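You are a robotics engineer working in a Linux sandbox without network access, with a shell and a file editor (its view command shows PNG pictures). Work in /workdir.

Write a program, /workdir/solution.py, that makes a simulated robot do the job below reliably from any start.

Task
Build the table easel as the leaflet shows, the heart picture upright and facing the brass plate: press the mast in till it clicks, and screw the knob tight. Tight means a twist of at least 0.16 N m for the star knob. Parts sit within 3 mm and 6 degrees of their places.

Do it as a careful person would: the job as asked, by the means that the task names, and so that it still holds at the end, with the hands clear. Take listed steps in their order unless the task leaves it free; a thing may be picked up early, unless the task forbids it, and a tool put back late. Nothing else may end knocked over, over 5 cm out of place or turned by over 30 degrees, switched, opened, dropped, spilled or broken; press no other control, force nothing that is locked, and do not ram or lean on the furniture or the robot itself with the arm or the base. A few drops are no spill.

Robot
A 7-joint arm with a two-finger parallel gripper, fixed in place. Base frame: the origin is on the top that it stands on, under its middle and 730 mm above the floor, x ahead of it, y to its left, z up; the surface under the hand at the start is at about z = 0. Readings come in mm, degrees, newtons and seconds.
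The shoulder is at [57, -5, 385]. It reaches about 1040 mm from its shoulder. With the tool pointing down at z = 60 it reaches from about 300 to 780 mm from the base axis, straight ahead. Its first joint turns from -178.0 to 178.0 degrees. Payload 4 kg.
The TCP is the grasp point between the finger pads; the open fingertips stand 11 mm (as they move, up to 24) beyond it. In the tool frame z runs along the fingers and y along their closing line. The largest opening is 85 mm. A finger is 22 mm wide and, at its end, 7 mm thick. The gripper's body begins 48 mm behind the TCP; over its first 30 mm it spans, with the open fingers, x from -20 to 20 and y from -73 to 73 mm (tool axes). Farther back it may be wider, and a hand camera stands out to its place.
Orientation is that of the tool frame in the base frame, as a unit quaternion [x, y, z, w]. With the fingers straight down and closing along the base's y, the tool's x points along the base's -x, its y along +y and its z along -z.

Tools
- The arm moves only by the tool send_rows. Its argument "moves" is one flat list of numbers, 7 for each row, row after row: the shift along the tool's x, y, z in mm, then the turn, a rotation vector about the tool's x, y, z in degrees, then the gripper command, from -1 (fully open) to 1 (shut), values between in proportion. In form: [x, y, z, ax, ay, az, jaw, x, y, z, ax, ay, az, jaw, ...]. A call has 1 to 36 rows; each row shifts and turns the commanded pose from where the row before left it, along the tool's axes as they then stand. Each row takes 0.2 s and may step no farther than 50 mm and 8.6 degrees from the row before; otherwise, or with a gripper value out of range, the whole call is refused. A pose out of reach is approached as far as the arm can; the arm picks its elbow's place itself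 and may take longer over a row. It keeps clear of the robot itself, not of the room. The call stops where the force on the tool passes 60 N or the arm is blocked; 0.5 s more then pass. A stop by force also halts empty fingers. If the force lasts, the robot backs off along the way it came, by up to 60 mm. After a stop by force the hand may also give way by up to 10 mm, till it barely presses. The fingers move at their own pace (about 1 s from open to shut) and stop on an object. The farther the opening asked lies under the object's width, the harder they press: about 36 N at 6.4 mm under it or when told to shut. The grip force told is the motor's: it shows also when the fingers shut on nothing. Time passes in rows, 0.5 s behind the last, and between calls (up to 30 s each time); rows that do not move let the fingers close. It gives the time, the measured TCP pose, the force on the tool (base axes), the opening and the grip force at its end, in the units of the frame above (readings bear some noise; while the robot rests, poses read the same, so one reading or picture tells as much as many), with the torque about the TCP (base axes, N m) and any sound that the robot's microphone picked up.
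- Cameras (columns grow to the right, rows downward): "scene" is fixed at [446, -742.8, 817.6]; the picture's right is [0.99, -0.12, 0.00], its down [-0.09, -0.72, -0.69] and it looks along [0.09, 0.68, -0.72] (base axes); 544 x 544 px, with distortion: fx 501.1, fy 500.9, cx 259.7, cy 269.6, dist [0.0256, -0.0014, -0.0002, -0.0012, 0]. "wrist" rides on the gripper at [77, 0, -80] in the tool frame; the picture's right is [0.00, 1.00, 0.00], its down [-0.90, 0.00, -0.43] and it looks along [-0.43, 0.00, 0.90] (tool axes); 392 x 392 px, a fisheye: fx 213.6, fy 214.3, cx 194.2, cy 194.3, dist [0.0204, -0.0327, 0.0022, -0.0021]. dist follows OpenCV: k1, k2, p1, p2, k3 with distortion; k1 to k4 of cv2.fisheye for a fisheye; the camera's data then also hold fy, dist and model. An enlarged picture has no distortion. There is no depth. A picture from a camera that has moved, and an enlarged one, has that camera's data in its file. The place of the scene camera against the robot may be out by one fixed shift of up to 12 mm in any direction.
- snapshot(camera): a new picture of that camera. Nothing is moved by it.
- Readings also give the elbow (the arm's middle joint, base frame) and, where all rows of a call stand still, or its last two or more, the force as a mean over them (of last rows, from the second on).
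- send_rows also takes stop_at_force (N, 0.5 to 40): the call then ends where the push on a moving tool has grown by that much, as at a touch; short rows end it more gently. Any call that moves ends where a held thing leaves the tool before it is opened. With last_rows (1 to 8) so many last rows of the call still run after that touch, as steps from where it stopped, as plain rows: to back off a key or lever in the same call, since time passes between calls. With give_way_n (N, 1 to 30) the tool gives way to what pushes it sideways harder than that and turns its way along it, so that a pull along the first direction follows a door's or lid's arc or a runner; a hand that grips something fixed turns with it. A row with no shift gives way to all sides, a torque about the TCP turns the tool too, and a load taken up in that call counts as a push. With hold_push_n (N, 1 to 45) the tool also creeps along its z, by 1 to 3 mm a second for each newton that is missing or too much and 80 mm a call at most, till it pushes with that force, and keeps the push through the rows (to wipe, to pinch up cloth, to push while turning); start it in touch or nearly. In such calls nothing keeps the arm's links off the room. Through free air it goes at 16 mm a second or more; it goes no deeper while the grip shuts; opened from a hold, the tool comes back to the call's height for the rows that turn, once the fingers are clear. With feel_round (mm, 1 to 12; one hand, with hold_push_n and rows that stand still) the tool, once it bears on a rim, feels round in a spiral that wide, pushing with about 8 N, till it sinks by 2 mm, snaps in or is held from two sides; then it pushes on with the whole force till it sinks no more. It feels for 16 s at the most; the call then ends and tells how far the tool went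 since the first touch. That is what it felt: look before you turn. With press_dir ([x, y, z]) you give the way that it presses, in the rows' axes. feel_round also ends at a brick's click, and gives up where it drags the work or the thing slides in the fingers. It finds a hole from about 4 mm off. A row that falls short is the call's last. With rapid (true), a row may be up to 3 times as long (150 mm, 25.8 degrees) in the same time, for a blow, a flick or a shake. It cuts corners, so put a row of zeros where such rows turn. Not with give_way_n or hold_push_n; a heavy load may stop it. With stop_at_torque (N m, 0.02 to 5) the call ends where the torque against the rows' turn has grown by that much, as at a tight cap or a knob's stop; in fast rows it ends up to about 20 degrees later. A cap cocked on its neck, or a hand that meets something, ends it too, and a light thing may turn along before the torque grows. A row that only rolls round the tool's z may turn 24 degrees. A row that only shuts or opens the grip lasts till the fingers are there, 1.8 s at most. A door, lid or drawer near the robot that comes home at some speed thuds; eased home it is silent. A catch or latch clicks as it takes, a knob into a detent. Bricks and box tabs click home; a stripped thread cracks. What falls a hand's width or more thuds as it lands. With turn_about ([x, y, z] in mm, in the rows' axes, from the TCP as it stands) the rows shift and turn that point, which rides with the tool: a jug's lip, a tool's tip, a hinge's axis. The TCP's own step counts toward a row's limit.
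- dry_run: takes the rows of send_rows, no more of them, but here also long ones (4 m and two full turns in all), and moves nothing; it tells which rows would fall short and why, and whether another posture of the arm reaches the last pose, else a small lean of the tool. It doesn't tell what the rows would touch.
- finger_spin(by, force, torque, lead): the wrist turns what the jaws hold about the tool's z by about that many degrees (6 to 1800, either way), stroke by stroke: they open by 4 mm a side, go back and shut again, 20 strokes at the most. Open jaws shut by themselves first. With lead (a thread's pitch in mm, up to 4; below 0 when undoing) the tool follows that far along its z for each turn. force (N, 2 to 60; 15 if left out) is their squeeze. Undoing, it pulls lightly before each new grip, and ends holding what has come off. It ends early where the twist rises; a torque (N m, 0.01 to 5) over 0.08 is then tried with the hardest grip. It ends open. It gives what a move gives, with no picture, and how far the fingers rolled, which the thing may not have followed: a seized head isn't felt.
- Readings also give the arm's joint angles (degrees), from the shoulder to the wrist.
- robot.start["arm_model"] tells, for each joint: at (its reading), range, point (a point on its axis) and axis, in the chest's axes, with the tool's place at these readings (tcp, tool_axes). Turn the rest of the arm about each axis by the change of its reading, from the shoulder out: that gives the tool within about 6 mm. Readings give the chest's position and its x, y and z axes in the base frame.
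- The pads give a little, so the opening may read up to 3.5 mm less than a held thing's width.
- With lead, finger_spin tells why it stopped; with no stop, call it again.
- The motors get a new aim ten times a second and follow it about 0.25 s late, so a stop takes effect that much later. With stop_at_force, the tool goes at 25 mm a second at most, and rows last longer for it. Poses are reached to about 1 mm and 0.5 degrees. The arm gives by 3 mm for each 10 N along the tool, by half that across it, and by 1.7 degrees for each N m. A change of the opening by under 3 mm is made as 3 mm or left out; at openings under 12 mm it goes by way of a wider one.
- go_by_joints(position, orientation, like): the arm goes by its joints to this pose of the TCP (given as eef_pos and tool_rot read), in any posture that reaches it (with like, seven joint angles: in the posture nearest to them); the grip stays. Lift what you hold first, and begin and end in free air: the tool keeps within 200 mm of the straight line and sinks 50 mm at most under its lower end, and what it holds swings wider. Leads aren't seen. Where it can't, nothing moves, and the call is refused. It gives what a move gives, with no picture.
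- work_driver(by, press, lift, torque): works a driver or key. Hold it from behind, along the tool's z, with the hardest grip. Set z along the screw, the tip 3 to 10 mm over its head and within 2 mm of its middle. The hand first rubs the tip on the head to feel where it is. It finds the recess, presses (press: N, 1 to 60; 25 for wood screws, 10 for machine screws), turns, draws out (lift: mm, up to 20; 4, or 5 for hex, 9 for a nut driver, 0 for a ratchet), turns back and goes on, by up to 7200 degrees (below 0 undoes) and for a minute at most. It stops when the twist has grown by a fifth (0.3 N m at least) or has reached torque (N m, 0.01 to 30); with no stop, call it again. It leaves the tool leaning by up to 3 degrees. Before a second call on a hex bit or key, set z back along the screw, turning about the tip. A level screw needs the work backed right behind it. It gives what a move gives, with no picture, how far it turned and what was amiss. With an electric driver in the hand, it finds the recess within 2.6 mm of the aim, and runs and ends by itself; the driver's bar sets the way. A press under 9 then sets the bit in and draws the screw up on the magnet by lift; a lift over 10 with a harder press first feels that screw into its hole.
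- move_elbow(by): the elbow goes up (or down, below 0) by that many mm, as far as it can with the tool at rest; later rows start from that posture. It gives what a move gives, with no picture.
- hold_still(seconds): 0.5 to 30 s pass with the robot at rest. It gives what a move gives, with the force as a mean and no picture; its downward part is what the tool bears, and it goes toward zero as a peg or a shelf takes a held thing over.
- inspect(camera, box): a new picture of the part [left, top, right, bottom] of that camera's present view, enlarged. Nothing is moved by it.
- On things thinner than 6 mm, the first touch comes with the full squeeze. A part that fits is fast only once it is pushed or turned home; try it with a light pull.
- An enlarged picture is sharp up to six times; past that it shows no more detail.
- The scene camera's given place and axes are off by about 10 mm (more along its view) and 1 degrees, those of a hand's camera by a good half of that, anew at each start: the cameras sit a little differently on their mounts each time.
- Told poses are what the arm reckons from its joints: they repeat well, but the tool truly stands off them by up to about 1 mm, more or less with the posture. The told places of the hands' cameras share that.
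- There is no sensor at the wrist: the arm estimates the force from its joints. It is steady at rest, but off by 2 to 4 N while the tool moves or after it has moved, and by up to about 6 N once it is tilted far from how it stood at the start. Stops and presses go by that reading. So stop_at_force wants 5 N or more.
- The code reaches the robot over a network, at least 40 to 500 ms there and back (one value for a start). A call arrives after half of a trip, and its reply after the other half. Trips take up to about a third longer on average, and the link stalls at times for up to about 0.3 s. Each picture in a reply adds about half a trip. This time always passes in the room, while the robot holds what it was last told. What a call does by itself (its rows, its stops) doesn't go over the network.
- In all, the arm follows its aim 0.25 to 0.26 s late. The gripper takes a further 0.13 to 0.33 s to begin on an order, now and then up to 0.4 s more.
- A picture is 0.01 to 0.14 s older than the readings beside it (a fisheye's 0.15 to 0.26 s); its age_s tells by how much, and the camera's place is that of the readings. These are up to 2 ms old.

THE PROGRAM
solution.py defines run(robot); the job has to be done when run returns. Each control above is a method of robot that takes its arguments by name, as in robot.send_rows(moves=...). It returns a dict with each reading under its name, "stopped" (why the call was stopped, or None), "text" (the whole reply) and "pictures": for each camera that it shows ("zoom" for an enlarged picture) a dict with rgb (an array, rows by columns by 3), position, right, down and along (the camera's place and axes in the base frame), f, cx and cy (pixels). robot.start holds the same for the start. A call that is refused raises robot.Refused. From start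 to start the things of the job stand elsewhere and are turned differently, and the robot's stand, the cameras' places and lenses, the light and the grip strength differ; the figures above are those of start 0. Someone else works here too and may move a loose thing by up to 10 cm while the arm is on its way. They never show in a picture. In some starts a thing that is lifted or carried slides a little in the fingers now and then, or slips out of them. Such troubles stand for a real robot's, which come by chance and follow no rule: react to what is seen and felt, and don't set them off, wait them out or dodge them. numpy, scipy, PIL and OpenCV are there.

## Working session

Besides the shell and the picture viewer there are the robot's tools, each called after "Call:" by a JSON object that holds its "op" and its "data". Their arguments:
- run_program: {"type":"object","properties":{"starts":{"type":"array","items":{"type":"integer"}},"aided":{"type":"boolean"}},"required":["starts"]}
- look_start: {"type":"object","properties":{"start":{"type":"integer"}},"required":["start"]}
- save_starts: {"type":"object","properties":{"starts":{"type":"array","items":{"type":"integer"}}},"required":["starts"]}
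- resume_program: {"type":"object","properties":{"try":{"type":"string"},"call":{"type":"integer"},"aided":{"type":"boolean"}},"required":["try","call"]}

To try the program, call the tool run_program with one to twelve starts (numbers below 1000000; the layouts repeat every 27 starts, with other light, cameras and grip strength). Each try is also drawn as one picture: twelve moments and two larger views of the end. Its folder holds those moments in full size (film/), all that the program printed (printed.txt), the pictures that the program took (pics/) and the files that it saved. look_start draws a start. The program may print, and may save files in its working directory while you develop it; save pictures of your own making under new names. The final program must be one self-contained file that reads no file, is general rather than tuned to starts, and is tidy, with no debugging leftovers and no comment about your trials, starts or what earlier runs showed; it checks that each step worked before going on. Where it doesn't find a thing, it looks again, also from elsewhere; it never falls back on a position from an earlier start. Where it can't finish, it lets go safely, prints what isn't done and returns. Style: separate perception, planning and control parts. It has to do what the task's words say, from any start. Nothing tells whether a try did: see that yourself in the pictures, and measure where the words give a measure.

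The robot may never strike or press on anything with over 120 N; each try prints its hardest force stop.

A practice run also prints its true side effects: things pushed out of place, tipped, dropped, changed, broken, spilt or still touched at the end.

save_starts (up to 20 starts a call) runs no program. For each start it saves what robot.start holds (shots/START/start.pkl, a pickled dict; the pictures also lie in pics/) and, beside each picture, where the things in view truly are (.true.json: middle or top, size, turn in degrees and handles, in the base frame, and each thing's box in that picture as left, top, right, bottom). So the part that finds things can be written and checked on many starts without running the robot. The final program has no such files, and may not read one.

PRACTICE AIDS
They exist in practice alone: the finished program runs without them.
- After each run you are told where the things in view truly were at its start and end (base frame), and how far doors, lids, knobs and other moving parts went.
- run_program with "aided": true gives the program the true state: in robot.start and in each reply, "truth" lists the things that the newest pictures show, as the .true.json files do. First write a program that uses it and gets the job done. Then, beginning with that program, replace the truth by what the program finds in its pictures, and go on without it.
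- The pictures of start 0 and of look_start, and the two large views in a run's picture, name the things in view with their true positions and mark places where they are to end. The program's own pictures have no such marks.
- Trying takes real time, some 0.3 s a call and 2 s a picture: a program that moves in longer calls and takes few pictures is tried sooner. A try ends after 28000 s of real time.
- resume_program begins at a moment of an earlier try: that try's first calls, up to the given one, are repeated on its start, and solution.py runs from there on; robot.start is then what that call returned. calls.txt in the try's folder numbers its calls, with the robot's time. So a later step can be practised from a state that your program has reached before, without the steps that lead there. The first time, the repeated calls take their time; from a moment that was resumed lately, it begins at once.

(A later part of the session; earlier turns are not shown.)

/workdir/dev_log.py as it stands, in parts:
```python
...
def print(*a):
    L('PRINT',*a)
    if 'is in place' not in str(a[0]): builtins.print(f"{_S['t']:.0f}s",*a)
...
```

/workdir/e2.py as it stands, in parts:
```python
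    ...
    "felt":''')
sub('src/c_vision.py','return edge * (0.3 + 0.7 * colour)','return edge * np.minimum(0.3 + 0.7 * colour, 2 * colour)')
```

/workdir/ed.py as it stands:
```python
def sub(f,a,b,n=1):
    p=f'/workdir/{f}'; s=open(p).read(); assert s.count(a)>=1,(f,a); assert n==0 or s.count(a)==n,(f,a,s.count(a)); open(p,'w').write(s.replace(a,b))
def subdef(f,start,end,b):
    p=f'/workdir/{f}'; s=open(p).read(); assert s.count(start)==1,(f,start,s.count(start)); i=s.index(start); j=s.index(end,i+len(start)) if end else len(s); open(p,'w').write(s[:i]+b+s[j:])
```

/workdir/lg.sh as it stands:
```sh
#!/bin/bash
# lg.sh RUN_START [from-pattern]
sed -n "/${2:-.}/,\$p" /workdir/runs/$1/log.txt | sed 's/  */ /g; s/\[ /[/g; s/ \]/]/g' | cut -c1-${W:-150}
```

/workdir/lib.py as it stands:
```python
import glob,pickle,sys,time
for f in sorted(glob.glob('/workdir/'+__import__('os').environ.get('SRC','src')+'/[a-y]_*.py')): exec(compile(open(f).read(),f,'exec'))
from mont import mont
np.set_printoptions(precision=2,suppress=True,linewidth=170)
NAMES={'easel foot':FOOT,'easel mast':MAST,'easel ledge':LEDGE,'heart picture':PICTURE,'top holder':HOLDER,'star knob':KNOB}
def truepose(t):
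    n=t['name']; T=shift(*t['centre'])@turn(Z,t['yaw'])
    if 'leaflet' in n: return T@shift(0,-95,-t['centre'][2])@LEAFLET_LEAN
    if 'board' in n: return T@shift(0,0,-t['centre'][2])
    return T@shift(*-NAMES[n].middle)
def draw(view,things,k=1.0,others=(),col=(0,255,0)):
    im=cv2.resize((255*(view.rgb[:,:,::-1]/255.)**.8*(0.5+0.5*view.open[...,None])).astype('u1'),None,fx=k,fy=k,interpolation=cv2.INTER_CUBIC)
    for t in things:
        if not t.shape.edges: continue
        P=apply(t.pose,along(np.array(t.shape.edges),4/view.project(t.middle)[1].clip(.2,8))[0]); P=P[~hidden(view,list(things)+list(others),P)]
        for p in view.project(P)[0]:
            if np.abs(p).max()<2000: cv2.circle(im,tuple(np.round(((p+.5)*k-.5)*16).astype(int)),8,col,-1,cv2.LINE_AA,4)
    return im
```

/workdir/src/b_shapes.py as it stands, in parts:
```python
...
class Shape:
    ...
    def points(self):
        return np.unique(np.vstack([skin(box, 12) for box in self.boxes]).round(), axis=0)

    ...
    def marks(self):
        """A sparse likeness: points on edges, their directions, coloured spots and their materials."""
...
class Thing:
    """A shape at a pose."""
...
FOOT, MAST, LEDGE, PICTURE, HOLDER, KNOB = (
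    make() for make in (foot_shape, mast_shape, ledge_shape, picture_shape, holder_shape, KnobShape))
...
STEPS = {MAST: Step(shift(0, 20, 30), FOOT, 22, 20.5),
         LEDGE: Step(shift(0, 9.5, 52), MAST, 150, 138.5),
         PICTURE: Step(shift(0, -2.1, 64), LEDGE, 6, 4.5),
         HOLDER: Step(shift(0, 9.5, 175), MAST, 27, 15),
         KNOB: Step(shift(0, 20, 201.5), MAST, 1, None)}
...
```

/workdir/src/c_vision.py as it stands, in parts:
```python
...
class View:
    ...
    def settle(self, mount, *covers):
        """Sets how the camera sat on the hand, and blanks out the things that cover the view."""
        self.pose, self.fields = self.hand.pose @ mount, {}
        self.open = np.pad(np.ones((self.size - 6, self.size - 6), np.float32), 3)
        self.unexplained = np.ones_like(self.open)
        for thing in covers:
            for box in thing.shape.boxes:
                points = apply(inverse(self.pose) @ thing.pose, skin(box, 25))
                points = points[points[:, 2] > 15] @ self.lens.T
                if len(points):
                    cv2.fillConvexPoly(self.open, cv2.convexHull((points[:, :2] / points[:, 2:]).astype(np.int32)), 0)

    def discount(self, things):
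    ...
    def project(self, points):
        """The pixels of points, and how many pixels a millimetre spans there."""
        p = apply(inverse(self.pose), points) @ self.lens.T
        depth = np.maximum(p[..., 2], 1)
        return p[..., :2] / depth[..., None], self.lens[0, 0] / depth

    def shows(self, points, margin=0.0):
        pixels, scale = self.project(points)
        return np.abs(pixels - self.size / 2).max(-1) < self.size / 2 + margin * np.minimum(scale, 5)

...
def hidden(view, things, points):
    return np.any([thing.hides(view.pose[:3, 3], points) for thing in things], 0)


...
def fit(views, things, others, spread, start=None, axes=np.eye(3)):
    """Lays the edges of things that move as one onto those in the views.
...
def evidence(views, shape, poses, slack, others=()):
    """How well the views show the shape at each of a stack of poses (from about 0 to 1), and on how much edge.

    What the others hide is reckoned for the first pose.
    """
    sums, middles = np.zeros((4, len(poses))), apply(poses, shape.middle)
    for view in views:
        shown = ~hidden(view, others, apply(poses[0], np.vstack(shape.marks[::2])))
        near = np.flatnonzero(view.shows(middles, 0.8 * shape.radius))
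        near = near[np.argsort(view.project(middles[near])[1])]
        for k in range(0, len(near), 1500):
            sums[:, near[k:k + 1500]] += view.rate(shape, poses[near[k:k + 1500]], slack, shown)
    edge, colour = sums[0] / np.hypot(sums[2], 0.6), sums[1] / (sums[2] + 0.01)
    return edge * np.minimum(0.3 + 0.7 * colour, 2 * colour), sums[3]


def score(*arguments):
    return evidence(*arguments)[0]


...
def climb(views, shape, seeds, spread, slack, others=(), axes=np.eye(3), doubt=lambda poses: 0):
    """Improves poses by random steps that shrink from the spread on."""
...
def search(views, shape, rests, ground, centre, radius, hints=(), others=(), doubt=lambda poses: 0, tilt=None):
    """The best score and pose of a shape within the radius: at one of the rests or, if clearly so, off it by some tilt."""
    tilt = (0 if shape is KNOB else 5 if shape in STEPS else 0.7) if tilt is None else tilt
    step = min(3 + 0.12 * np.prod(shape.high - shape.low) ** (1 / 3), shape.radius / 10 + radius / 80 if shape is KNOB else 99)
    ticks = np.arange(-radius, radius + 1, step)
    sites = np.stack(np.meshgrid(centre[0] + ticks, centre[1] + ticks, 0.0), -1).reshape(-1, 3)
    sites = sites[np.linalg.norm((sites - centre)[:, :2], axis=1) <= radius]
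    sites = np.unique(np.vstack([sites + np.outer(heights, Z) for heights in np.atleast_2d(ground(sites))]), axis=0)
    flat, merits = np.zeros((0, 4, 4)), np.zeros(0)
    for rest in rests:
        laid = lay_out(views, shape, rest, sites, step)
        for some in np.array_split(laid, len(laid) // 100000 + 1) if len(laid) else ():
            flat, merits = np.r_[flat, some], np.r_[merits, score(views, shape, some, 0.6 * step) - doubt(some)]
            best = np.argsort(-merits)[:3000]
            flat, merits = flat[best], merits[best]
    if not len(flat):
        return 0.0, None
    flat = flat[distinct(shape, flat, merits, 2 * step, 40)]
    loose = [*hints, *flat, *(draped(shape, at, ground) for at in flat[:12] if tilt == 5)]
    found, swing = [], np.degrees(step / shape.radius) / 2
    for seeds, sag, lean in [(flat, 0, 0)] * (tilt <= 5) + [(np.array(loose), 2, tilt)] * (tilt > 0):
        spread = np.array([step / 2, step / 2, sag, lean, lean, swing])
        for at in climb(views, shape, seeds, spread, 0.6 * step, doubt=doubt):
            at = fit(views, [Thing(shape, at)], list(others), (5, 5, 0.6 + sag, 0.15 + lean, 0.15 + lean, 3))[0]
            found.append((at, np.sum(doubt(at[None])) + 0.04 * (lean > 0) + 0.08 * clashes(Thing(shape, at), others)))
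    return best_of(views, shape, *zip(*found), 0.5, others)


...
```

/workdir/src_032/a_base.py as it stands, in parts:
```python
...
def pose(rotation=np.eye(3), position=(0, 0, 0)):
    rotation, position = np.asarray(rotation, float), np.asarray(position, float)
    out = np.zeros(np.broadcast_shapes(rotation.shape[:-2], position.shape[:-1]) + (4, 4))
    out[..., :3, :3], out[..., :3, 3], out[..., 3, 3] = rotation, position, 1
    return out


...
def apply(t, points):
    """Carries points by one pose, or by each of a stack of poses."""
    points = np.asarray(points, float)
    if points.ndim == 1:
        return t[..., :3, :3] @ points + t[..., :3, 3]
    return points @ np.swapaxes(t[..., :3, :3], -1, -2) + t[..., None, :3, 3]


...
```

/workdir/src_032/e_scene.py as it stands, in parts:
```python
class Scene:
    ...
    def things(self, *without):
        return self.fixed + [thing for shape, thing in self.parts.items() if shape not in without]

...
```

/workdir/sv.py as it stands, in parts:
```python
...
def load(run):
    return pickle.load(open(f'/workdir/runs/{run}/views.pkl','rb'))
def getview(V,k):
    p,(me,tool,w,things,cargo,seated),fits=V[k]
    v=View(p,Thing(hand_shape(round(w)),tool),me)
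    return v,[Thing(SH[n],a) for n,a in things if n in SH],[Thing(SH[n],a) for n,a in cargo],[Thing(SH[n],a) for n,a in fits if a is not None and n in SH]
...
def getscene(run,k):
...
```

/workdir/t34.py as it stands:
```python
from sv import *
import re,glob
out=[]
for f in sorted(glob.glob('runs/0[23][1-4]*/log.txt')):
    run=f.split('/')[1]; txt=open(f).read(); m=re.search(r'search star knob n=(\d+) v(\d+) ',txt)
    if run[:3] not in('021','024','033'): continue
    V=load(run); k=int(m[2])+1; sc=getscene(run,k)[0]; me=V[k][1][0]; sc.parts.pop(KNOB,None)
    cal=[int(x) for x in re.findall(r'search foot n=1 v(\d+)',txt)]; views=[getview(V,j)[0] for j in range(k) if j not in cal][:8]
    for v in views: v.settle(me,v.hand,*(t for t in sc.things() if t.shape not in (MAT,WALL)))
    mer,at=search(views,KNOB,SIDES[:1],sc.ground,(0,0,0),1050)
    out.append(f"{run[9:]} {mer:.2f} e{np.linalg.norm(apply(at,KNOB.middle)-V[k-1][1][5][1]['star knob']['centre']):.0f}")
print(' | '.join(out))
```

View /workdir/v/sv.png

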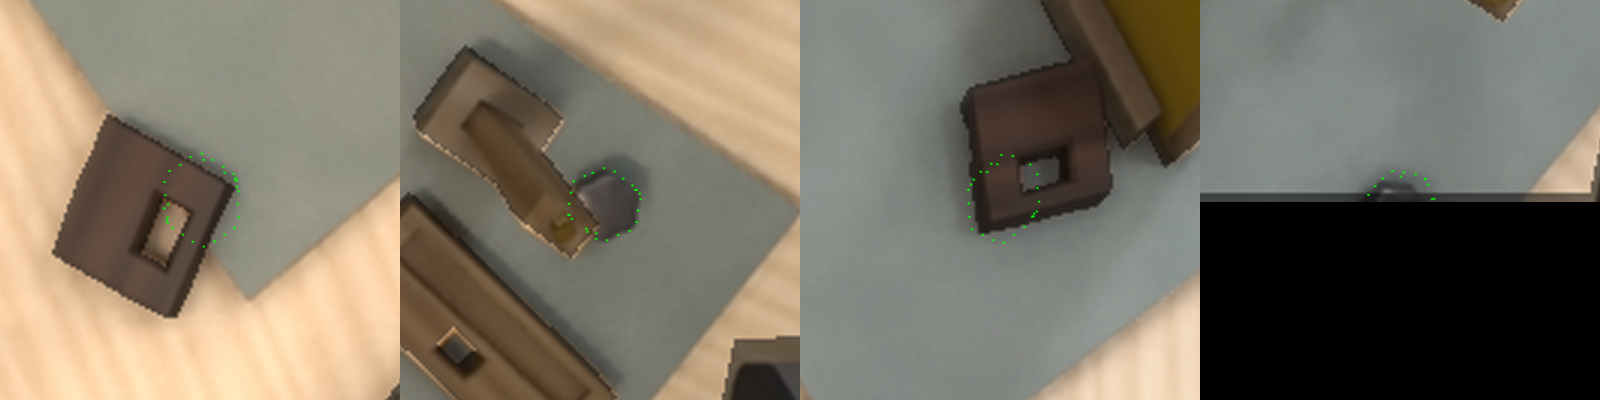

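```bash
cd /workdir && export OMP_NUM_THREADS=1 OPENBLAS_NUM_THREADS=1; python3 - <<'E'
from ed import *
f='src/c_vision.py'
sub(f,'''                    cv2.fillConvexPoly(self.open, cv2.convexHull((points[:, :2] / points[:, 2:]).astype(np.int32)), 0)
''','''                    hull = cv2.convexHull((points[:, :2] / points[:, 2:]).astype(np.int32))
                    cv2.polylines(cv2.fillConvexPoly(self.open, hull, 0), [hull], True, 0, 4)
''')
subdef(f,"    sums, middles = np.zeros((4, len(poses)))","def score(",'''    rates, middles = np.zeros((len(views), 4, len(poses)), np.float32), apply(poses, shape.middle)
    for view, rate in zip(views, rates):
        shown = ~hidden(view, others, apply(poses[0], np.vstack(shape.marks[::2])))
        near = np.flatnonzero(view.shows(middles, 0.8 * shape.radius))
        near = near[np.argsort(view.project(middles[near])[1])]
        for k in range(0, len(near), 1500):
            rate[:, near[k:k + 1500]] = view.rate(shape, poses[near[k:k + 1500]], slack, shown)
    edge, colour, share, _ = rates.sum(0, float)
    edge, colour = edge / np.hypot(share, 0.6), colour / (share + 0.01)
    return edge * np.minimum(0.3 + 0.7 * colour, 2 * colour), rates[:, 3].max(0)


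''')
sub(f,"    step = min(3 + 0.12 * np.prod(shape.high - shape.low) ** (1 / 3), shape.radius / 10 + radius / 80 if shape is KNOB else 99)\n",
"    step = 3 if shape is KNOB and radius < 100 else 3 + 0.12 * np.prod(shape.high - shape.low) ** (1 / 3)\n")
E
(python3 t34.py > v/a.txt 2>&1 & python3 reg.py 'hand' runs/021_* runs/024_* > v/b.txt 2>&1; wait); cat v/a.txt v/b.txt; W=150 ./lg.sh 033_start61 "DROP top" | grep -v -E "swing|arrived" | head -12;  W=150 ./lg.sh 033_start61 "DROP pic" | grep -v -E "swing|arrived" | sed -n '1,/picture is in/p'
```

```text
29 0.51 e1 | 30 0.62 e2 | 31 0.56 e9 | 32 0.61 e2 | 35 0.59 e2 | 44 0.35 e1 | 49 0.54 e1 | 50 0.52 e1 | 46 0.60 e1 | 47 0.45 e1 | 48 0.62 e5 | 63 0.65 e3 | 67 0.58 e1 | 68 0.49 e2 | 57 0.60 e2 | 58 0.45 e7 | 59 0.57 e1 | 60 0.62 e2 | 61 0.63 e2 | 62 0.60 e1
021_start29 hand mast 25 0.33 [-0.42  0.91  3.44] 0.4/0 0
021_start30 hand mast 14 0.29 [-0.8   0.24 -2.8 ] 0.1/0 0
021_start30 hand picture 28 0.28 [-2.15  0.3   4.45] 0.8/0 0
021_start30 hand picture 29 0.33 [1.17 0.15 3.06] 0.7/2 0
021_start31 hand mast 29 0.45 [-2.23 -1.23 -4.  ] 0.1/0 0
021_start31 hand mast 30 0.43 [-1.54 -0.4  -3.35] 0.6/1 0
021_start31 hand star knob 56 0.55 [-1.21  0.23 -2.62] 2.2/1 3
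021_start31 hand star knob 57 0.53 [-2.71  1.6  -4.04] 1.5/1 2
021_start32 hand mast 17 0.34 [-0.94  0.5   5.12] 0.4/0 0
021_start32 hand mast 18 0.33 [ 0.87 -0.12  8.05] 1.6/1 0
021_start32 hand mast 20 0.34 [0.17 0.03 7.44] 1.2/1 0
021_start32 hand star knob 49 0.41 [ 0.15 -1.14  1.68] 3.1/1 2
021_start35 hand mast 13 0.32 [-0.23 -3.22  2.61] 0.1/0 0
021_start35 hand ledge 20 0.43 [ 1.17 -1.28 -2.73] 0.3/0 0
021_start35 hand picture 27 0.40 [ 1.31 -1.59 -2.18] 0.1/0 0
021_start44 hand picture 40 0.41 [-1.11  1.31 -3.16] 0.7/1 0
021_start50 hand mast 17 0.33 [ 2.71  1.63 11.44] 1.5/1 0
021_start50 hand mast 18 0.27 [ 2.95 -3.59 11.  ] 0.4/1 0
024_start46 hand mast 13 0.29 [-1.29  1.17 -4.41] 1.7/1 0
024_start46 hand mast 14 0.38 [ 0.57  1.24 -2.72] 0.2/0 0
024_start48 hand picture 42 0.32 [-2.24  0.93 -4.64] 0.9/1 0
('ledge', 'hand') 42 merit min/med 0.19 0.45 med [1.   0.24 0.24] p90 [2.19 0.54 0.5 ]
('mast', 'hand') 43 merit min/med 0.24 0.4 med [1.51 0.3  0.23] p90 [5.13 0.58 0.43]
('picture', 'hand') 39 merit min/med 0.26 0.4 med [1.64 0.23 0.17] p90 [3.05 0.59 0.44]
('star knob', 'hand') 25 merit min/med 0.34 0.52 med [1.13 0.45 0.66] p90 [1.99 1.12 1.75]
('top holder', 'hand') 38 merit min/med 0.27 0.48 med [1.36 0.36 0.22] p90 [2.   0.87 0.41]
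 526 DROP top holder 0.98 [495.5 26.9 234.8]
 529 grip 0.0 29.4 [-0.9, -1.1, 2.1] 
 531 PRINT The top holder: it slipped out of the fingers.
 534 search top holder n=1 v63 0.16 [476.6 75.4 89.8] err [-18.4 49.4 -94.2] yaw -179.7 tilt 90.0/3 3s
 534 search top holder n=1L v63 0.30 [394.9 87.3 28.5] err [-100.1 61.3 -155.5] yaw 2.8 tilt 58.5/3 68s
 568 search top holder n=1 v64 0.14 [411.5 64.3 53.8] err [-83.5 38.3 -130.2] yaw 61.1 tilt 90.0/3 1s
 568 search top holder n=1L v64 0.09 [417.9 76.7 38.3] err [-77.1 50.7 -145.7] yaw 84.9 tilt 88.5/3 7s
 586 search top holder n=2 v65 0.13 [534.5 -11.4 97.9] err [39.5 -37.4 -86.1] yaw -162.0 tilt 90.0/3 5s
 586 search top holder n=2L v65 0.18 [559.8 -179.3 27.] err [64.8 -205.3 -157.] yaw -109.6 tilt 134.2/3 127s
 621 search top holder n=4 v69 0.17 [676.3 320.9 25.8] err [181.3 294.9 -158.2] yaw 83.8 tilt 90.0/3 8s
 633 search top holder n=8 v73 0.17 [295.9 606.4 10.2] err [-199.1 580.4 -173.8] yaw -98.6 tilt 160.1/3 19s
 656 search top holder n=12 v77 0.26 [447.4 95.7 25.8] err [-47.6 69.7 -158.2] yaw -94.8 tilt 90.0/3 27s
 250 DROP picture 0.21 [733.3 119.6 138.]
 253 grip 0.0 27.8 [-1.4, -0.6, 2.0] 
 254 PRINT The picture: it slipped out of the fingers.
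 258 search picture n=1 v32 0.50 [666.4 156.4 16.6] err [0.4 0.4 -0.4] yaw -0.0 tilt 90.0/90 5s
 268 search picture n=1 v33 0.54 [666.5 156.8 16.5] err [0.5 0.8 -0.5] yaw -0.2 tilt 90.1/90 1s
 268 GRASP none
 273 search picture n=1 v34 0.61 [666.5 156.5 16.5] err [0.5 0.5 -0.5] yaw -0.3 tilt 90.0/90 1s
 273 GRASP none
 273 MOVE drag [666.5 156.5 16.5] [591.3 116.7 7.7] turn 20 lean 0 w63
 294 line 58 6.0 off [-0.5 -0.3 9.2] 0.3 F [-1.4 0.7 3.] STOP 
 298 wiped off [3.1 0.9 -1.1] [1.6 0.2 5.9] 
 300 line 50 off [-2.8 -1.2 -4.2] 0.9 F [-0.1 0. 1.] 
 306 search picture n=1 v35 0.42 [596.9 124. 12.4] err [0.9 0. -0.6] yaw -0.5 tilt 90.1/90 1s
 306 GRASP none
 306 MOVE tip [596.9 124. 12.4] [555.2 76.8 58.2] turn 86 lean 0 w70
 314 line 50 8.0 off [-0.1 -0.6 -0.4] 0.2 F [-1. -0.9 1.5] 
 316 line 33 off [2.5 2. 0.4] 0.3 F [3.6 3.3 0.2] 
 322 helix off [2.2 1.3 3.5] F [-0.8 2.3 6.5] 
 329 search picture n=1 v36 0.59 [561. 73.2 58.1] err [1. 0.2 -0.9] yaw -89.4 tilt 180.0/90 1s
 336 search picture n=1 v37 0.32 [574.2 86.3 47.6] err [14.2 13.3 -11.4] yaw -90.0 tilt 173.8/90 1s
 336 face [-0.7 0.7 -0.] [0.7 0.7 0.1] err [14.2 13.3 -11.4] yaw -6.7 tilt 90.7/90 [501.0, 33.0, 26.0] [746.0, 211.0, 15.0]
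 336 GRASP picture [39. 0. 83.5] lean 39 w16 +32
 350 search picture n=1 v38 0.60 [560.2 72.9 57.8] err [0.2 -0.1 -1.2] yaw 93.7 tilt 89.8/90 1s
 350 search picture n=1 v39 0.60 [560. 73.1 58.1] err [-0. 0.1 -0.9] yaw -88.4 tilt 90.1/90 1s
 350 GRASP picture [39. 0. 83.5] lean 45 w16 +32
 360 grip 16.0 35.6 [-2.8, -1.9, -0.5] 
 363 in hand v40 [-19.7 0.3 8.4 0. -10.5 0.] 0.46 err [-1.3 1. -0.8] yaw -52.2 tilt 79.5/90
 363 DEST [503.7 34.6 63.2] True
 363 low 43 z 148 q [-6. 55. -66. 127. 89. 83. 25.] 8s
 382 in hand v41 [1.5 -0.1 1.9 -0. 12.1 0.] 0.53 err [0.2 -0.8 -1.2] yaw -0.5 tilt 11.7/10
 382 easel v42 0.36 err [0.2 -0.5 -0.8] yaw 0.4 tilt 0.1/0 mast [0. 0.1 0. 0. -0. 0.] ledge [-0. -0. 0. 0. -0. -0.1]
 382 DEST [502.8 34.1 63.3] True
 387 line 2 8.0 off [0.1 -0. -0.6] 0.1 F [-2.4 -2.5 -0.3] 
 395 helix off [0.3 0.5 0.9] F [-2.1 -1.2 2.2] 
 396 in hand v43 [-6.5 -0.2 0.9 -0. -3.5 -0.] 0.54 err [4.6 -4.8 2.6] yaw 0.3 tilt 3.7/2
 398 line 4 8.0 off [-0. -0.2 0.1] 0.2 F [-2.1 -1.7 0.1] 
 406 helix off [0.2 0.4 6.] F [-3.9 -1.3 14.5] 
 407 in hand v44 [0.5 0.1 0. 0. 0.4 0.] 0.48 err [4.3 -4.4 1.5] yaw 0.2 tilt 0.5/1
 409 line 7 off [0.3 -0.8 -6.2] 0.7 F [-0.7 -1.9 1.7] 
 410 line 1 8.0 off [0.6 -0.1 0.1] 0.4 F [-0.8 -1.8 1.] STOP 
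 411 in hand v45 [4.6 -0.1 0. -0. 3.1 -0.] 0.52 err [1.6 -1.9 -0.9] yaw 0.2 tilt 3.8/2
 413 PRINT The picture: it didn't go home.
 413 DEST [502.8 34.1 63.3] True
 415 in hand v46 [1.5 -0. -0.2 -0. 0.8 0.] 0.54 err [0.8 -0.6 -2.1] yaw 0.2 tilt 1.0/1
 415 easel v47 0.40 err [0.4 -0.6 -0.5] yaw 0.3 tilt 0.1/0 mast [0. 0.1 0. 0. -0. 0.] ledge [-0.1 -0.1 0.1 0. -0. -0.1]
 415 DEST [503.1 34. 63.5] True
 418 line 3 8.0 off [-0.1 -0.6 0.5] 0.2 F [-1.1 -1.9 -1.] 
 426 helix off [-0.8 -0.5 0.8] F [-2.2 -2.5 1.1] 
 427 in hand v48 [-6.9 -0.1 -3.5 0. -8.4 -0.] 0.49 err [2.8 -2.9 5.1] yaw 0.3 tilt 8.2/2
 430 line 4 8.0 off [0.8 -0.7 1.] 1.1 F [-2.6 -1.4 1.3] 
 438 helix off [0.3 0.4 5.2] F [-2.7 -1.8 11.4] 
 439 in hand v49 [5.3 0.1 2.5 0. 6.4 0.] 0.49 err [1.4 -1.2 -1.5] yaw 0.3 tilt 5.1/3
 440 line 16 6.0 off [1. -0.3 15.7] 4.9 F [-1. -3. 1.5] STOP 
 443 line 86 off [1.5 -1.3 1.2] 1.1 F [-0.6 -3.5 -1.6] 
 449 search picture n=1 v50 0.47 [501.4 36.2 125.] err [0.4 0.2 0.] yaw 7.7 tilt 87.0/3 1s
 449 face [0. -0. 1.] [-0.7 -0.7 0.] err [0.4 0.2 0.] yaw 0.1 tilt 3.0/3 [501.0, 33.0, 26.0] [746.0, 211.0, 15.0]
 449 easel v51 0.21 err [0.5 0.4 -0.4] yaw 0.3 tilt 0.1/0 mast [-0. 0. 0. -0. -0. 0.] ledge [0.1 -0.1 -0. 0. -0. -0.2]
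 449 sits v52 False [5. 0.7 2.6 0.2 -2.9 -0.1] 0.51 err [0.2 -0. -0.4] yaw 0.2 tilt 3.0/3
 449 PRINT The picture: it doesn't show in its place.
 449 GRASP picture [39. 0. 83.5] lean 5 w16 +32
 459 search picture n=1 v53 0.47 [502.6 36. 124.5] err [1.6 0. -0.5] yaw 0.2 tilt 2.6/3 1s
 467 grip 16.0 35.6 [-0.2, -1.5, 1.9] 
 470 in hand v54 [0.1 0.2 -0.3 0. 0.6 0.] 0.39 err [0.7 0.3 -0.7] yaw 0.5 tilt 3.3/3
 470 DEST [503. 35. 63.5] True
 473 in hand v55 [0. -0. 0. 0. 0.1 -0.] 0.39 err [1.1 0.4 -0.9] yaw 0.2 tilt 0.2/0
 473 easel v56 0.32 err [1.1 0. -0.4] yaw 0.4 tilt 0.1/0 mast [0. 0.2 0. 0. -0. 0.1] ledge [0.1 -0. 0. -0. 0. -0.1]
 473 DEST [503.5 34.7 63.6] True
 477 line 3 8.0 off [0.5 0. 0.3] 0.3 F [-2.3 0.3 0.9] 
 484 helix off [-0.8 0.4 -0.2] F [-0.8 -1. 0.9] 
 486 in hand v57 [-1.2 -0.1 -1. 0. -1.1 0.] 0.39 err [1.2 -0.7 -0.] yaw 0.0 tilt 1.1/0
 487 line 8 6.0 off [-0.8 0. 8.1] 1.0 F [-1.1 -0.3 2.] STOP 
 496 search picture n=1 v58 0.42 [500.9 33.3 121.9] err [-1.1 -1.7 -1.1] yaw 0.6 tilt 1.2/0 1s
 496 face [0. 0. 1.] [-0.7 -0.7 0.] err [-1.1 -1.7 -1.1] yaw 0.6 tilt 1.2/0 [501.0, 33.0, 26.0] [746.0, 211.0, 15.0]
 496 easel v59 0.22 err [0.2 -0.3 -0.2] yaw 0.3 tilt 0.1/0 mast [-0. -0. -0. 0. -0. -0.] ledge [0.1 0.3 0. 0. -0. -0.1]
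 496 sits v60 True [0.5 1.8 -0.1 0.5 0.2 0.1] 0.50 err [-0.6 -1.1 -0.8] yaw 0.4 tilt 0.6/0
 496 PRINT The picture is in place.
```

```bash
cd /workdir && export OMP_NUM_THREADS=1 OPENBLAS_NUM_THREADS=1; cat runs/0{19,21,24,26,33}_*/log.txt | grep " sits v" | sed 's/.*\] \(0\.[0-9]*\) err.*/\1/' | sort | head -14 | tr '\n' ' '; cat runs/0{19,21,24,26,33}_*/log.txt | grep -c " sits v"
cat > t36.py <<'E'
from sv import *
import re,glob
# false-positive level of "sits" for the next part, on easel views taken before it is there
R=collections.defaultdict(list)
for f in sorted(glob.glob('runs/02[14]*/log.txt')):
    run=f.split('/')[1]; txt=open(f).read(); V=load(run)
    for m in re.finditer(r'easel v(\d+).*\n.*sits v\d+ True',txt):
        k=int(m[1]); sc=getscene(run,k)[0]; n=len(sc.seated)+1
        if n>4: continue
        shape=list(STEPS)[n]; view=getview(V,k)[0]; sc.parts.pop(shape,None); due=sc.parts[FOOT].pose@STEPS[shape].seat; others=sc.things(); found=[]
        if not view.shows(apply(due,shape.middle)): continue
        for spread, doubt in (((0.4, 0.4, 0.3, 0.4, 0.4, 2), 0), ((2, 2, 4, 4, 4, 3), 0.05)):
            for at in climb([view], shape, due[None], np.array(spread), 3, others):
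                at = fit([view], [Thing(shape, at)], others, np.maximum(spread, 0.6))[0]
                found.append(score([view], shape, at[None], 0.4, others)[0] - doubt)
        R[shape.name].append(round(float(max(found)),2))
for k,v in R.items(): print(k,sorted(v))
E
(python3 t36.py > v/a.txt 2>&1 & SRC=src_032 python3 reg.py 'masthand' runs/021_* runs/024_* > v/b.txt 2>&1; wait); cat v/a.txt v/b.txt; W=150 ./lg.sh 021_start50 "GRASP mast" | grep -v -E "swing|arrived" | head -14
```

```text
0.30 0.37 0.39 0.40 0.41 0.41 0.41 0.41 0.42 0.42 0.43 0.43 0.43 0.44 146
ledge [0.0, 0.0, 0.0, 0.0, 0.01, 0.02, 0.02, 0.02, 0.03, 0.03, 0.03, 0.03, 0.04, 0.04]
star knob [0.05, 0.07, 0.08, 0.09, 0.09, 0.09, 0.09, 0.1, 0.1, 0.11, 0.12, 0.13]
picture [0.08, 0.1, 0.1, 0.11, 0.14, 0.17, 0.17, 0.2, 0.23, 0.23, 0.24]
top holder [0.04, 0.08, 0.1, 0.1, 0.1, 0.1, 0.13, 0.13, 0.14, 0.15]
021_start31 hand mast 26 0.38 [-1.83 -3.62 -7.37] 1.2/0 0
021_start31 hand mast 29 0.46 [-2.23 -1.23 -4.  ] 0.1/0 0
021_start31 hand mast 30 0.44 [-1.54 -0.4  -3.35] 0.6/1 0
021_start32 hand mast 17 0.34 [-0.92  0.55  5.18] 0.4/0 0
021_start32 hand mast 18 0.33 [ 0.9  -0.13  8.09] 1.6/1 0
021_start32 hand mast 20 0.34 [0.1  0.06 7.32] 1.2/1 0
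021_start35 hand mast 13 0.33 [-0.24 -3.32  2.67] 0.1/0 0
021_start50 hand mast 17 0.31 [ 2.85  1.8  10.06] 1.9/1 0
021_start50 hand mast 18 0.28 [ 2.95 -3.59 11.  ] 0.4/1 0
024_start46 hand mast 13 0.29 [-1.29  1.17 -4.41] 1.7/1 0
024_start46 hand mast 14 0.31 [ 0.57  1.24 -2.72] 0.2/0 0
('mast', 'hand') 43 merit min/med 0.24 0.41 med [1.51 0.31 0.23] p90 [6.92 0.61 0.43]
 74 GRASP mast [0. 0. 132.] lean 0 w14 +32
 102 search mast n=1 v16 0.50 [371.7 -249.8 95.1] err [-0.3 0.2 0.1] yaw -0.0 tilt 0.1/0 1s
 102 GRASP mast [0. 0. 132.] lean 0 w14 +32
 111 grip 14.0 32.9 [-1.1, 0.3, 1.9] 
 114 in hand v17 [4.5 0.3 1. 0. -2. 0.] 0.37 err [3. 1.8 11.] yaw 0.1 tilt 2.0/1
 114 DEST [440.4 8.7 29.9] True
 125 in hand v18 [-3.5 -0.6 10.4 -0.1 0.7 -0.] 0.38 err [0.9 -0.4 0.4] yaw 0.1 tilt 0.4/1
 125 easel v19 0.35 err [0.2 0.3 0.1] yaw -0.1 tilt 0.0/0
 125 DEST [440.8 9.5 30.1] True
 128 line 3 8.0 off [-0.2 0.2 0.1] 0.5 F [-0.5 0.3 0.7] 
 136 helix off [-0. -0.2 -0.1] F [-0.7 0.4 1.] 
 137 in hand v20 [-0.5 -0. -0.2 -0. -0.5 -0.] 0.41 err [0.6 -0.6 1.3] yaw -0.4 tilt 0.3/0
 139 line 24 6.0 off [0.4 0. 9.8] 0.3 F [-0.3 0.7 2.7] STOP 
 141 line 10 22.0 off [-0. -0.9 8.7] 0.2 F [-4.3 -0.9 20.2] snap
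```

```bash
cd /workdir && wc -l src/*.py && cat build.py && cat src/i_job.py
```

```text
   113 src/a_base.py
   320 src/b_shapes.py
   413 src/c_vision.py
    92 src/d_arm.py
   148 src/e_scene.py
   237 src/f_grasps.py
   152 src/f_sliding.py
   154 src/g_body.py
   303 src/h_eyes.py
   295 src/i_job.py
  2227 total
import glob,sys
s=''.join(open(f).read() for f in sorted(glob.glob('/workdir/src/[a-y]_*.py')))
for f in sys.argv[1:]: s+='\n\n'+open(f).read()
open('/workdir/solution.py','w').write(s); compile(s,'s','exec'); print(len(s.splitlines()),'lines')


class Builder:
    """Does the steps of the leaflet."""

    TRIES = 10
    DITHER = ((0, 0), (0, 0), (1.2, 0), (-1.2, 0), (0, 1.2), (0, -1.2))
    CIRCLES = (0.8, 1.4, 2.0)
    LEAD, TIGHT_HEIGHT, TORQUE, SPINS = 1.25, 194, 0.28, 4

    def __init__(self, robot):
        self.body = Body(robot)
        self.scene, self.eyes = self.body.scene, Eyes(self.body)
        self.misses, self.blocks, self.unloaded, self.origin = 0, 0, np.zeros(3), None

    def build(self):
        body = self.body
        body.line(shift(z=max(0, 350 - body.tool[2, 3])) @ body.tool)
        self.eyes.take_stock()
        for shape in STEPS:
            self.mount(shape)
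            print(f"The {shape.name} is in place.")

    def mount(self, shape):
        """Works on a part until it sits in its place."""
        self.misses, lost, placed = 0, shape not in self.scene.parts, False
        for _ in range(self.TRIES):
            try:
                if lost:
                    self.eyes.recover(shape)
                    lost = placed = False
                if not (placed or self.body.held):
                    self.pick(shape)
                placed = placed or self.bring(shape)
                if placed:
                    if shape is KNOB:
                        self.tighten()
                    return self.scene.seated.append(shape)
            except Setback as setback:
                print(f"The {shape.name}: {setback}.")
                lost = isinstance(setback, Lost) or not (self.body.held or shape in self.scene.parts)
                self.blocks += isinstance(setback, (Blocked, Gone))
                if self.blocks > 2:
                    break
        raise Setback(f"the {shape.name} could not be fitted")

    def approach(self, shape):
        """Brings the open hand before a part; gives the path to take it on, the width to grip and the fingers' play."""
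        body, scene, looked = self.body, self.scene, False
        grasp = planned_for = None
        for _ in range(10):
            handling, thing = Handling(scene, shape), scene.parts[shape]
            if grasp is None or max(gap(planned_for, thing.pose)) > 5:
                grasp, planned_for = handling.grasp(thing.pose, body.tool), thing.pose
            if grasp is None and looked:
                self.shuffle(shape)
                continue
            if grasp is None:
                self.eyes.go_round(thing)
            else:
                tool, width, play = grasp
                path = handling.path(thing.pose, tool, handling.lift())
                if looked and body.near(path[0]):
                    return path, width, play
                with self.trying(path[1]):
                    body.travel(path)
                body.grip(width + play)
            if self.eyes.look(shape) is None:
                self.eyes.recover(shape)
                grasp = None
            looked = True
        raise Setback("it keeps showing elsewhere")

    def shuffle(self, shape):
        """Makes a move with the fingertips on a part that can't be taken as it lies, and looks at the outcome."""
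        body, scene = self.body, self.scene
        planner = Righting if shape is PICTURE and lies_flat(scene.parts[shape]) else Sliding
        move = planner(scene, shape).next_move()
        if move is None:
            raise Setback("there is no way to take it")
        body.travel(move.path)
        body.grip(move.opening)
        if move.drags and body.line(shift(z=-8) @ move.path[1], stop_at_force=6):
            body.wipe(move.path[1:], 9)
        elif not move.drags and not body.line(move.path[1], stop_at_force=8):
            body.line(move.path[2], 30)
            body.follow(move.path[3:-1])
        scene.place(shape, move.after)
        body.line(shift(z=50) @ body.aim, 60)
        body.aim = body.tool
        self.eyes.go_round(scene.parts[shape])
        if not self.eyes.confirm(shape):
            self.eyes.recover(shape)

    @contextlib.contextmanager
    def trying(self, grip):
        """Notes a grip if it fails, so that the next try favours another."""
        try:
            yield
        except Setback:
            self.scene.failed_grips.append(grip)
            raise

    def close_on(self, back, on, width, play):
        """Moves the open fingers round a part and shuts them on it."""
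        body = self.body
        body.grip(width + play)
        body.line(back)
        body.line(on, stop_at_force=12)
        if gap(body.tool, on)[0] > 3.5:
            body.line(back, 100)
            raise Setback("the hand met something on the way to it")
        body.grip(0)
        if not -4 < body.opening - width < 3:
            body.grip(width + play)
            body.line(back, 100)
            raise Setback("the fingers didn't shut on it")

    def pick(self, shape):
        body = self.body
        (back, on, raised), width, play = self.approach(shape)
        with self.trying(on):
            self.close_on(back, on, width, play)
        self.unloaded, self.origin = body.force, self.scene.parts.pop(shape).pose
        body.held, body.held_width = Thing(shape, between_pads(shape, inverse(body.tool) @ self.origin)), width
        if body.line(raised, stop_at_force=14) or not self.eyes.look_in_hand():
            body.line(on, stop_at_force=14)
            self.let_go(play)
            raise Setback("it didn't come away as it should")

    def bring(self, shape):
        """Puts the held part in its seat or, if its grasp doesn't suit that, on a free spot; tells whether it sits."""
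        body, scene, looked = self.body, self.scene, False
        for _ in range(5):
            handling, tool = Handling(scene, shape), inverse(body.held.pose)
            goal, final = handling.destination(tool, body.held_width, body.tool, self.misses > 2)
            if goal is None:
                goal = self.origin
                scene.failed_grips.append(goal @ tool)
            rise = handling.hover(goal) if final else handling.lift()
            path = handling.path(goal, tool, rise, handling.twist * final)[::-1]
            if looked and body.near(path[0]):
                break
            body.travel(path)
            self.eyes.look_in_hand()
            looked = not final or self.eyes.look_at_easel() is not None
            if not looked:
                self.eyes.recover(FOOT)
        else:
            raise Setback("its place keeps showing elsewhere")
        play = np.clip(handling.play(goal, tool, body.held_width, rise, held=True), 9, 24)
        if not final:
            body.line(shift(z=8) @ body.holding_at(goal), 40)
            self.set_down(play)
            self.misses = 0
            return False
        if not self.insert(shape, goal @ shift(*self.DITHER[self.misses % len(self.DITHER)])):
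            self.misses += 1
            self.ease()
            body.line(pose(position=rise) @ body.holding_at(goal), 25)
            raise Setback("it didn't go home")
        self.let_go(play)
        if shape is not KNOB and not self.eyes.sits(shape, STEPS[shape].seat) and shape is not MAST:
            raise Setback("it doesn't show in its place")
        return True

    def set_down(self, play):
        """Lowers the held part until it bears on something, and lets go."""
        body = self.body
        self.unloaded = body.force
        drop = min(body.cargo[0].corners[:, 2].min() + 25, apply(body.tool, body.hand.shape.points)[:, 2].min())
        body.line(shift(z=self.scene.table - drop) @ body.aim, 12, stop_at_force=5)
        self.let_go(play)

    def offset(self, goal):
        """Where the held part is, in the frame of its goal."""
        return apply(inverse(goal), self.body.cargo[0].pose[:3, 3])

    def insert(self, shape, goal):
        """Takes the held part down along the goal's z axis; tells whether it went home."""
        body, step, slack = self.body, STEPS[shape], 4.5 if shape in (MAST, PICTURE, KNOB) else 2.5
        body.line(body.holding_at(goal @ shift(z=step.entry + 4)), 40)
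        self.unloaded = body.force
        if step.neck and not self.coax(goal, step.neck):
            return False
        self.slide_down(goal, slack)
        if not -6 < self.offset(goal)[2] < slack:
            return False
        return self.press_home(goal) if shape is MAST else self.start_thread(goal) if shape is KNOB else True

    def coax(self, goal, neck):
        """Circles the held part down through the neck of its fit, ever wider; tells whether it got through."""
        body, way = self.body, np.arange(1, 37) / 36
        for radius in self.CIRCLES:
            if body.line(body.holding_at(goal @ shift(z=neck + 2.5)), 12, stop_at_force=8):
                self.eyes.look_in_hand()
                return False
            out = radius * np.minimum(1, 9 * np.minimum(way, 1 - way))
            helix = np.c_[out * np.cos(9 * np.pi * way), out * np.sin(9 * np.pi * way), neck + 2.5 - 7 * way]
            body.follow(body.holding_at(goal @ pose(position=helix)))
            self.eyes.look_in_hand()
            if self.offset(goal)[2] < neck - 2:
                return True
            body.line(shift(z=7) @ body.aim, 20)
        return False

    def slide_down(self, goal, slack):
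        """Lowers the held part until it bears; where it sticks too high, it yields to the side push and goes on."""
        body, aside, checks, off = self.body, np.zeros(2), 0, self.offset(goal)
        while checks < 3:
            before = off[2]
            body.line(body.holding_at(goal @ shift(*aside, -8)), stop_at_force=6 + 1.5 * checks)
            if abs(self.offset(goal)[2]) >= slack:
                self.eyes.look_in_hand()
            off = self.offset(goal)
            if off[2] < slack:
                break
            checks += off[2] > before - 3
            aside = off[:2] + np.clip(0.1 * (body.force - self.unloaded) @ goal[:3, :2], -0.5, 0.5)
            body.line(body.holding_at(goal @ shift(*aside, off[2] + 2)), 20)

    def press_home(self, goal):
        """Presses the mast down; tells whether its catch clicked."""
        body = self.body
        for force in (22, 14, 14):
            if not body.reading.get("heard"):
                body.line(pose(position=-10 * goal[:3, 2]) @ body.aim, 8, stop_at_force=force)
        return bool(body.reading.get("heard"))

    def start_thread(self, goal):
        """Gives the knob a first twist on its stud; tells whether it then holds against a light pull."""
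        body = self.body
        level = body.aim
        twisted = goal @ turn(Z, Handling.TWIST) @ inverse(goal) @ level
        body.line(shift(z=-1.2) @ twisted)
        self.unloaded = body.force
        body.line(shift(z=3) @ twisted, 10)
        holds = body.aim[2, 3] - body.tool[2, 3] > 1.5
        body.line(twisted, 10)
        self.unloaded = body.force
        return holds

    def tighten(self):
        """Takes the knob on its stud squarely and turns it down until it is tight."""
        body, scene, stud = self.body, self.scene, STEPS[KNOB].seat[:2, 3]
        self.eyes.sits(KNOB, shift(*stud, scene.parts[KNOB].pose[2, 3] - scene.table))
        knob = levelled(scene.seat(KNOB), scene.parts[KNOB].pose[2, 3])
        path = Handling(scene, KNOB).turning(knob, body.tool)
        body.travel(path)
        self.close_on(*path, 32, 14)
        spins = (body.call("finger_spin", by=900, force=15, torque=self.TORQUE, lead=self.LEAD) for _ in range(self.SPINS))
        tight = any("torque asked" in (reply["stopped"] or "") for reply in spins)
        self.let_go(20)
        if not self.eyes.sits(KNOB, shift(*stud, self.TIGHT_HEIGHT)) or not tight:
            raise Setback("it isn't down and tight")

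    def ease(self, keep=2):
        """Takes the push off the part, but for so many newtons."""
        body = self.body
        if body.force[2] - self.unloaded[2] > keep + 2:
            body.line(shift(z=body.tool[2, 3] - body.aim[2, 3] - 0.3 * keep) @ body.aim, 20)

    def let_go(self, play):
        body = self.body
        if body.held:
            self.ease()
            self.scene.parts[body.held.shape], body.held = body.cargo[0], None
        body.grip(body.held_width + play)
        body.line(body.aim @ shift(z=-Handling.BACK), 100)

    def finish(self):
        """Puts down whatever is still held, and takes the hand clear."""
        body = self.body
        try:
            if body.held:
                handling, tool = Handling(self.scene, body.held.shape), inverse(body.held.pose)
                spot = handling.stopover(tool, body.held_width, body.tool, True)[0]
                body.travel(handling.path(self.origin if spot is None else spot, tool, handling.lift())[::-1])
                self.set_down(14)
            for _, free, _ in self.scene.exits(body.tool, body.posture, body.load):
                if self.scene.room(apply(free, body.load)) > 45:
                    body.line(free)
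                    break
        except Setback as setback:
            print(f"Clearing the hand: {setback}.")


def run(robot):
    builder = Builder(robot)
    try:
        builder.build()
    except Exception as trouble:
        missing = ", ".join(shape.name for shape in STEPS if shape not in builder.scene.seated)
        print(f"Giving up: {trouble}. Not done: {missing}.")
    builder.finish()
```

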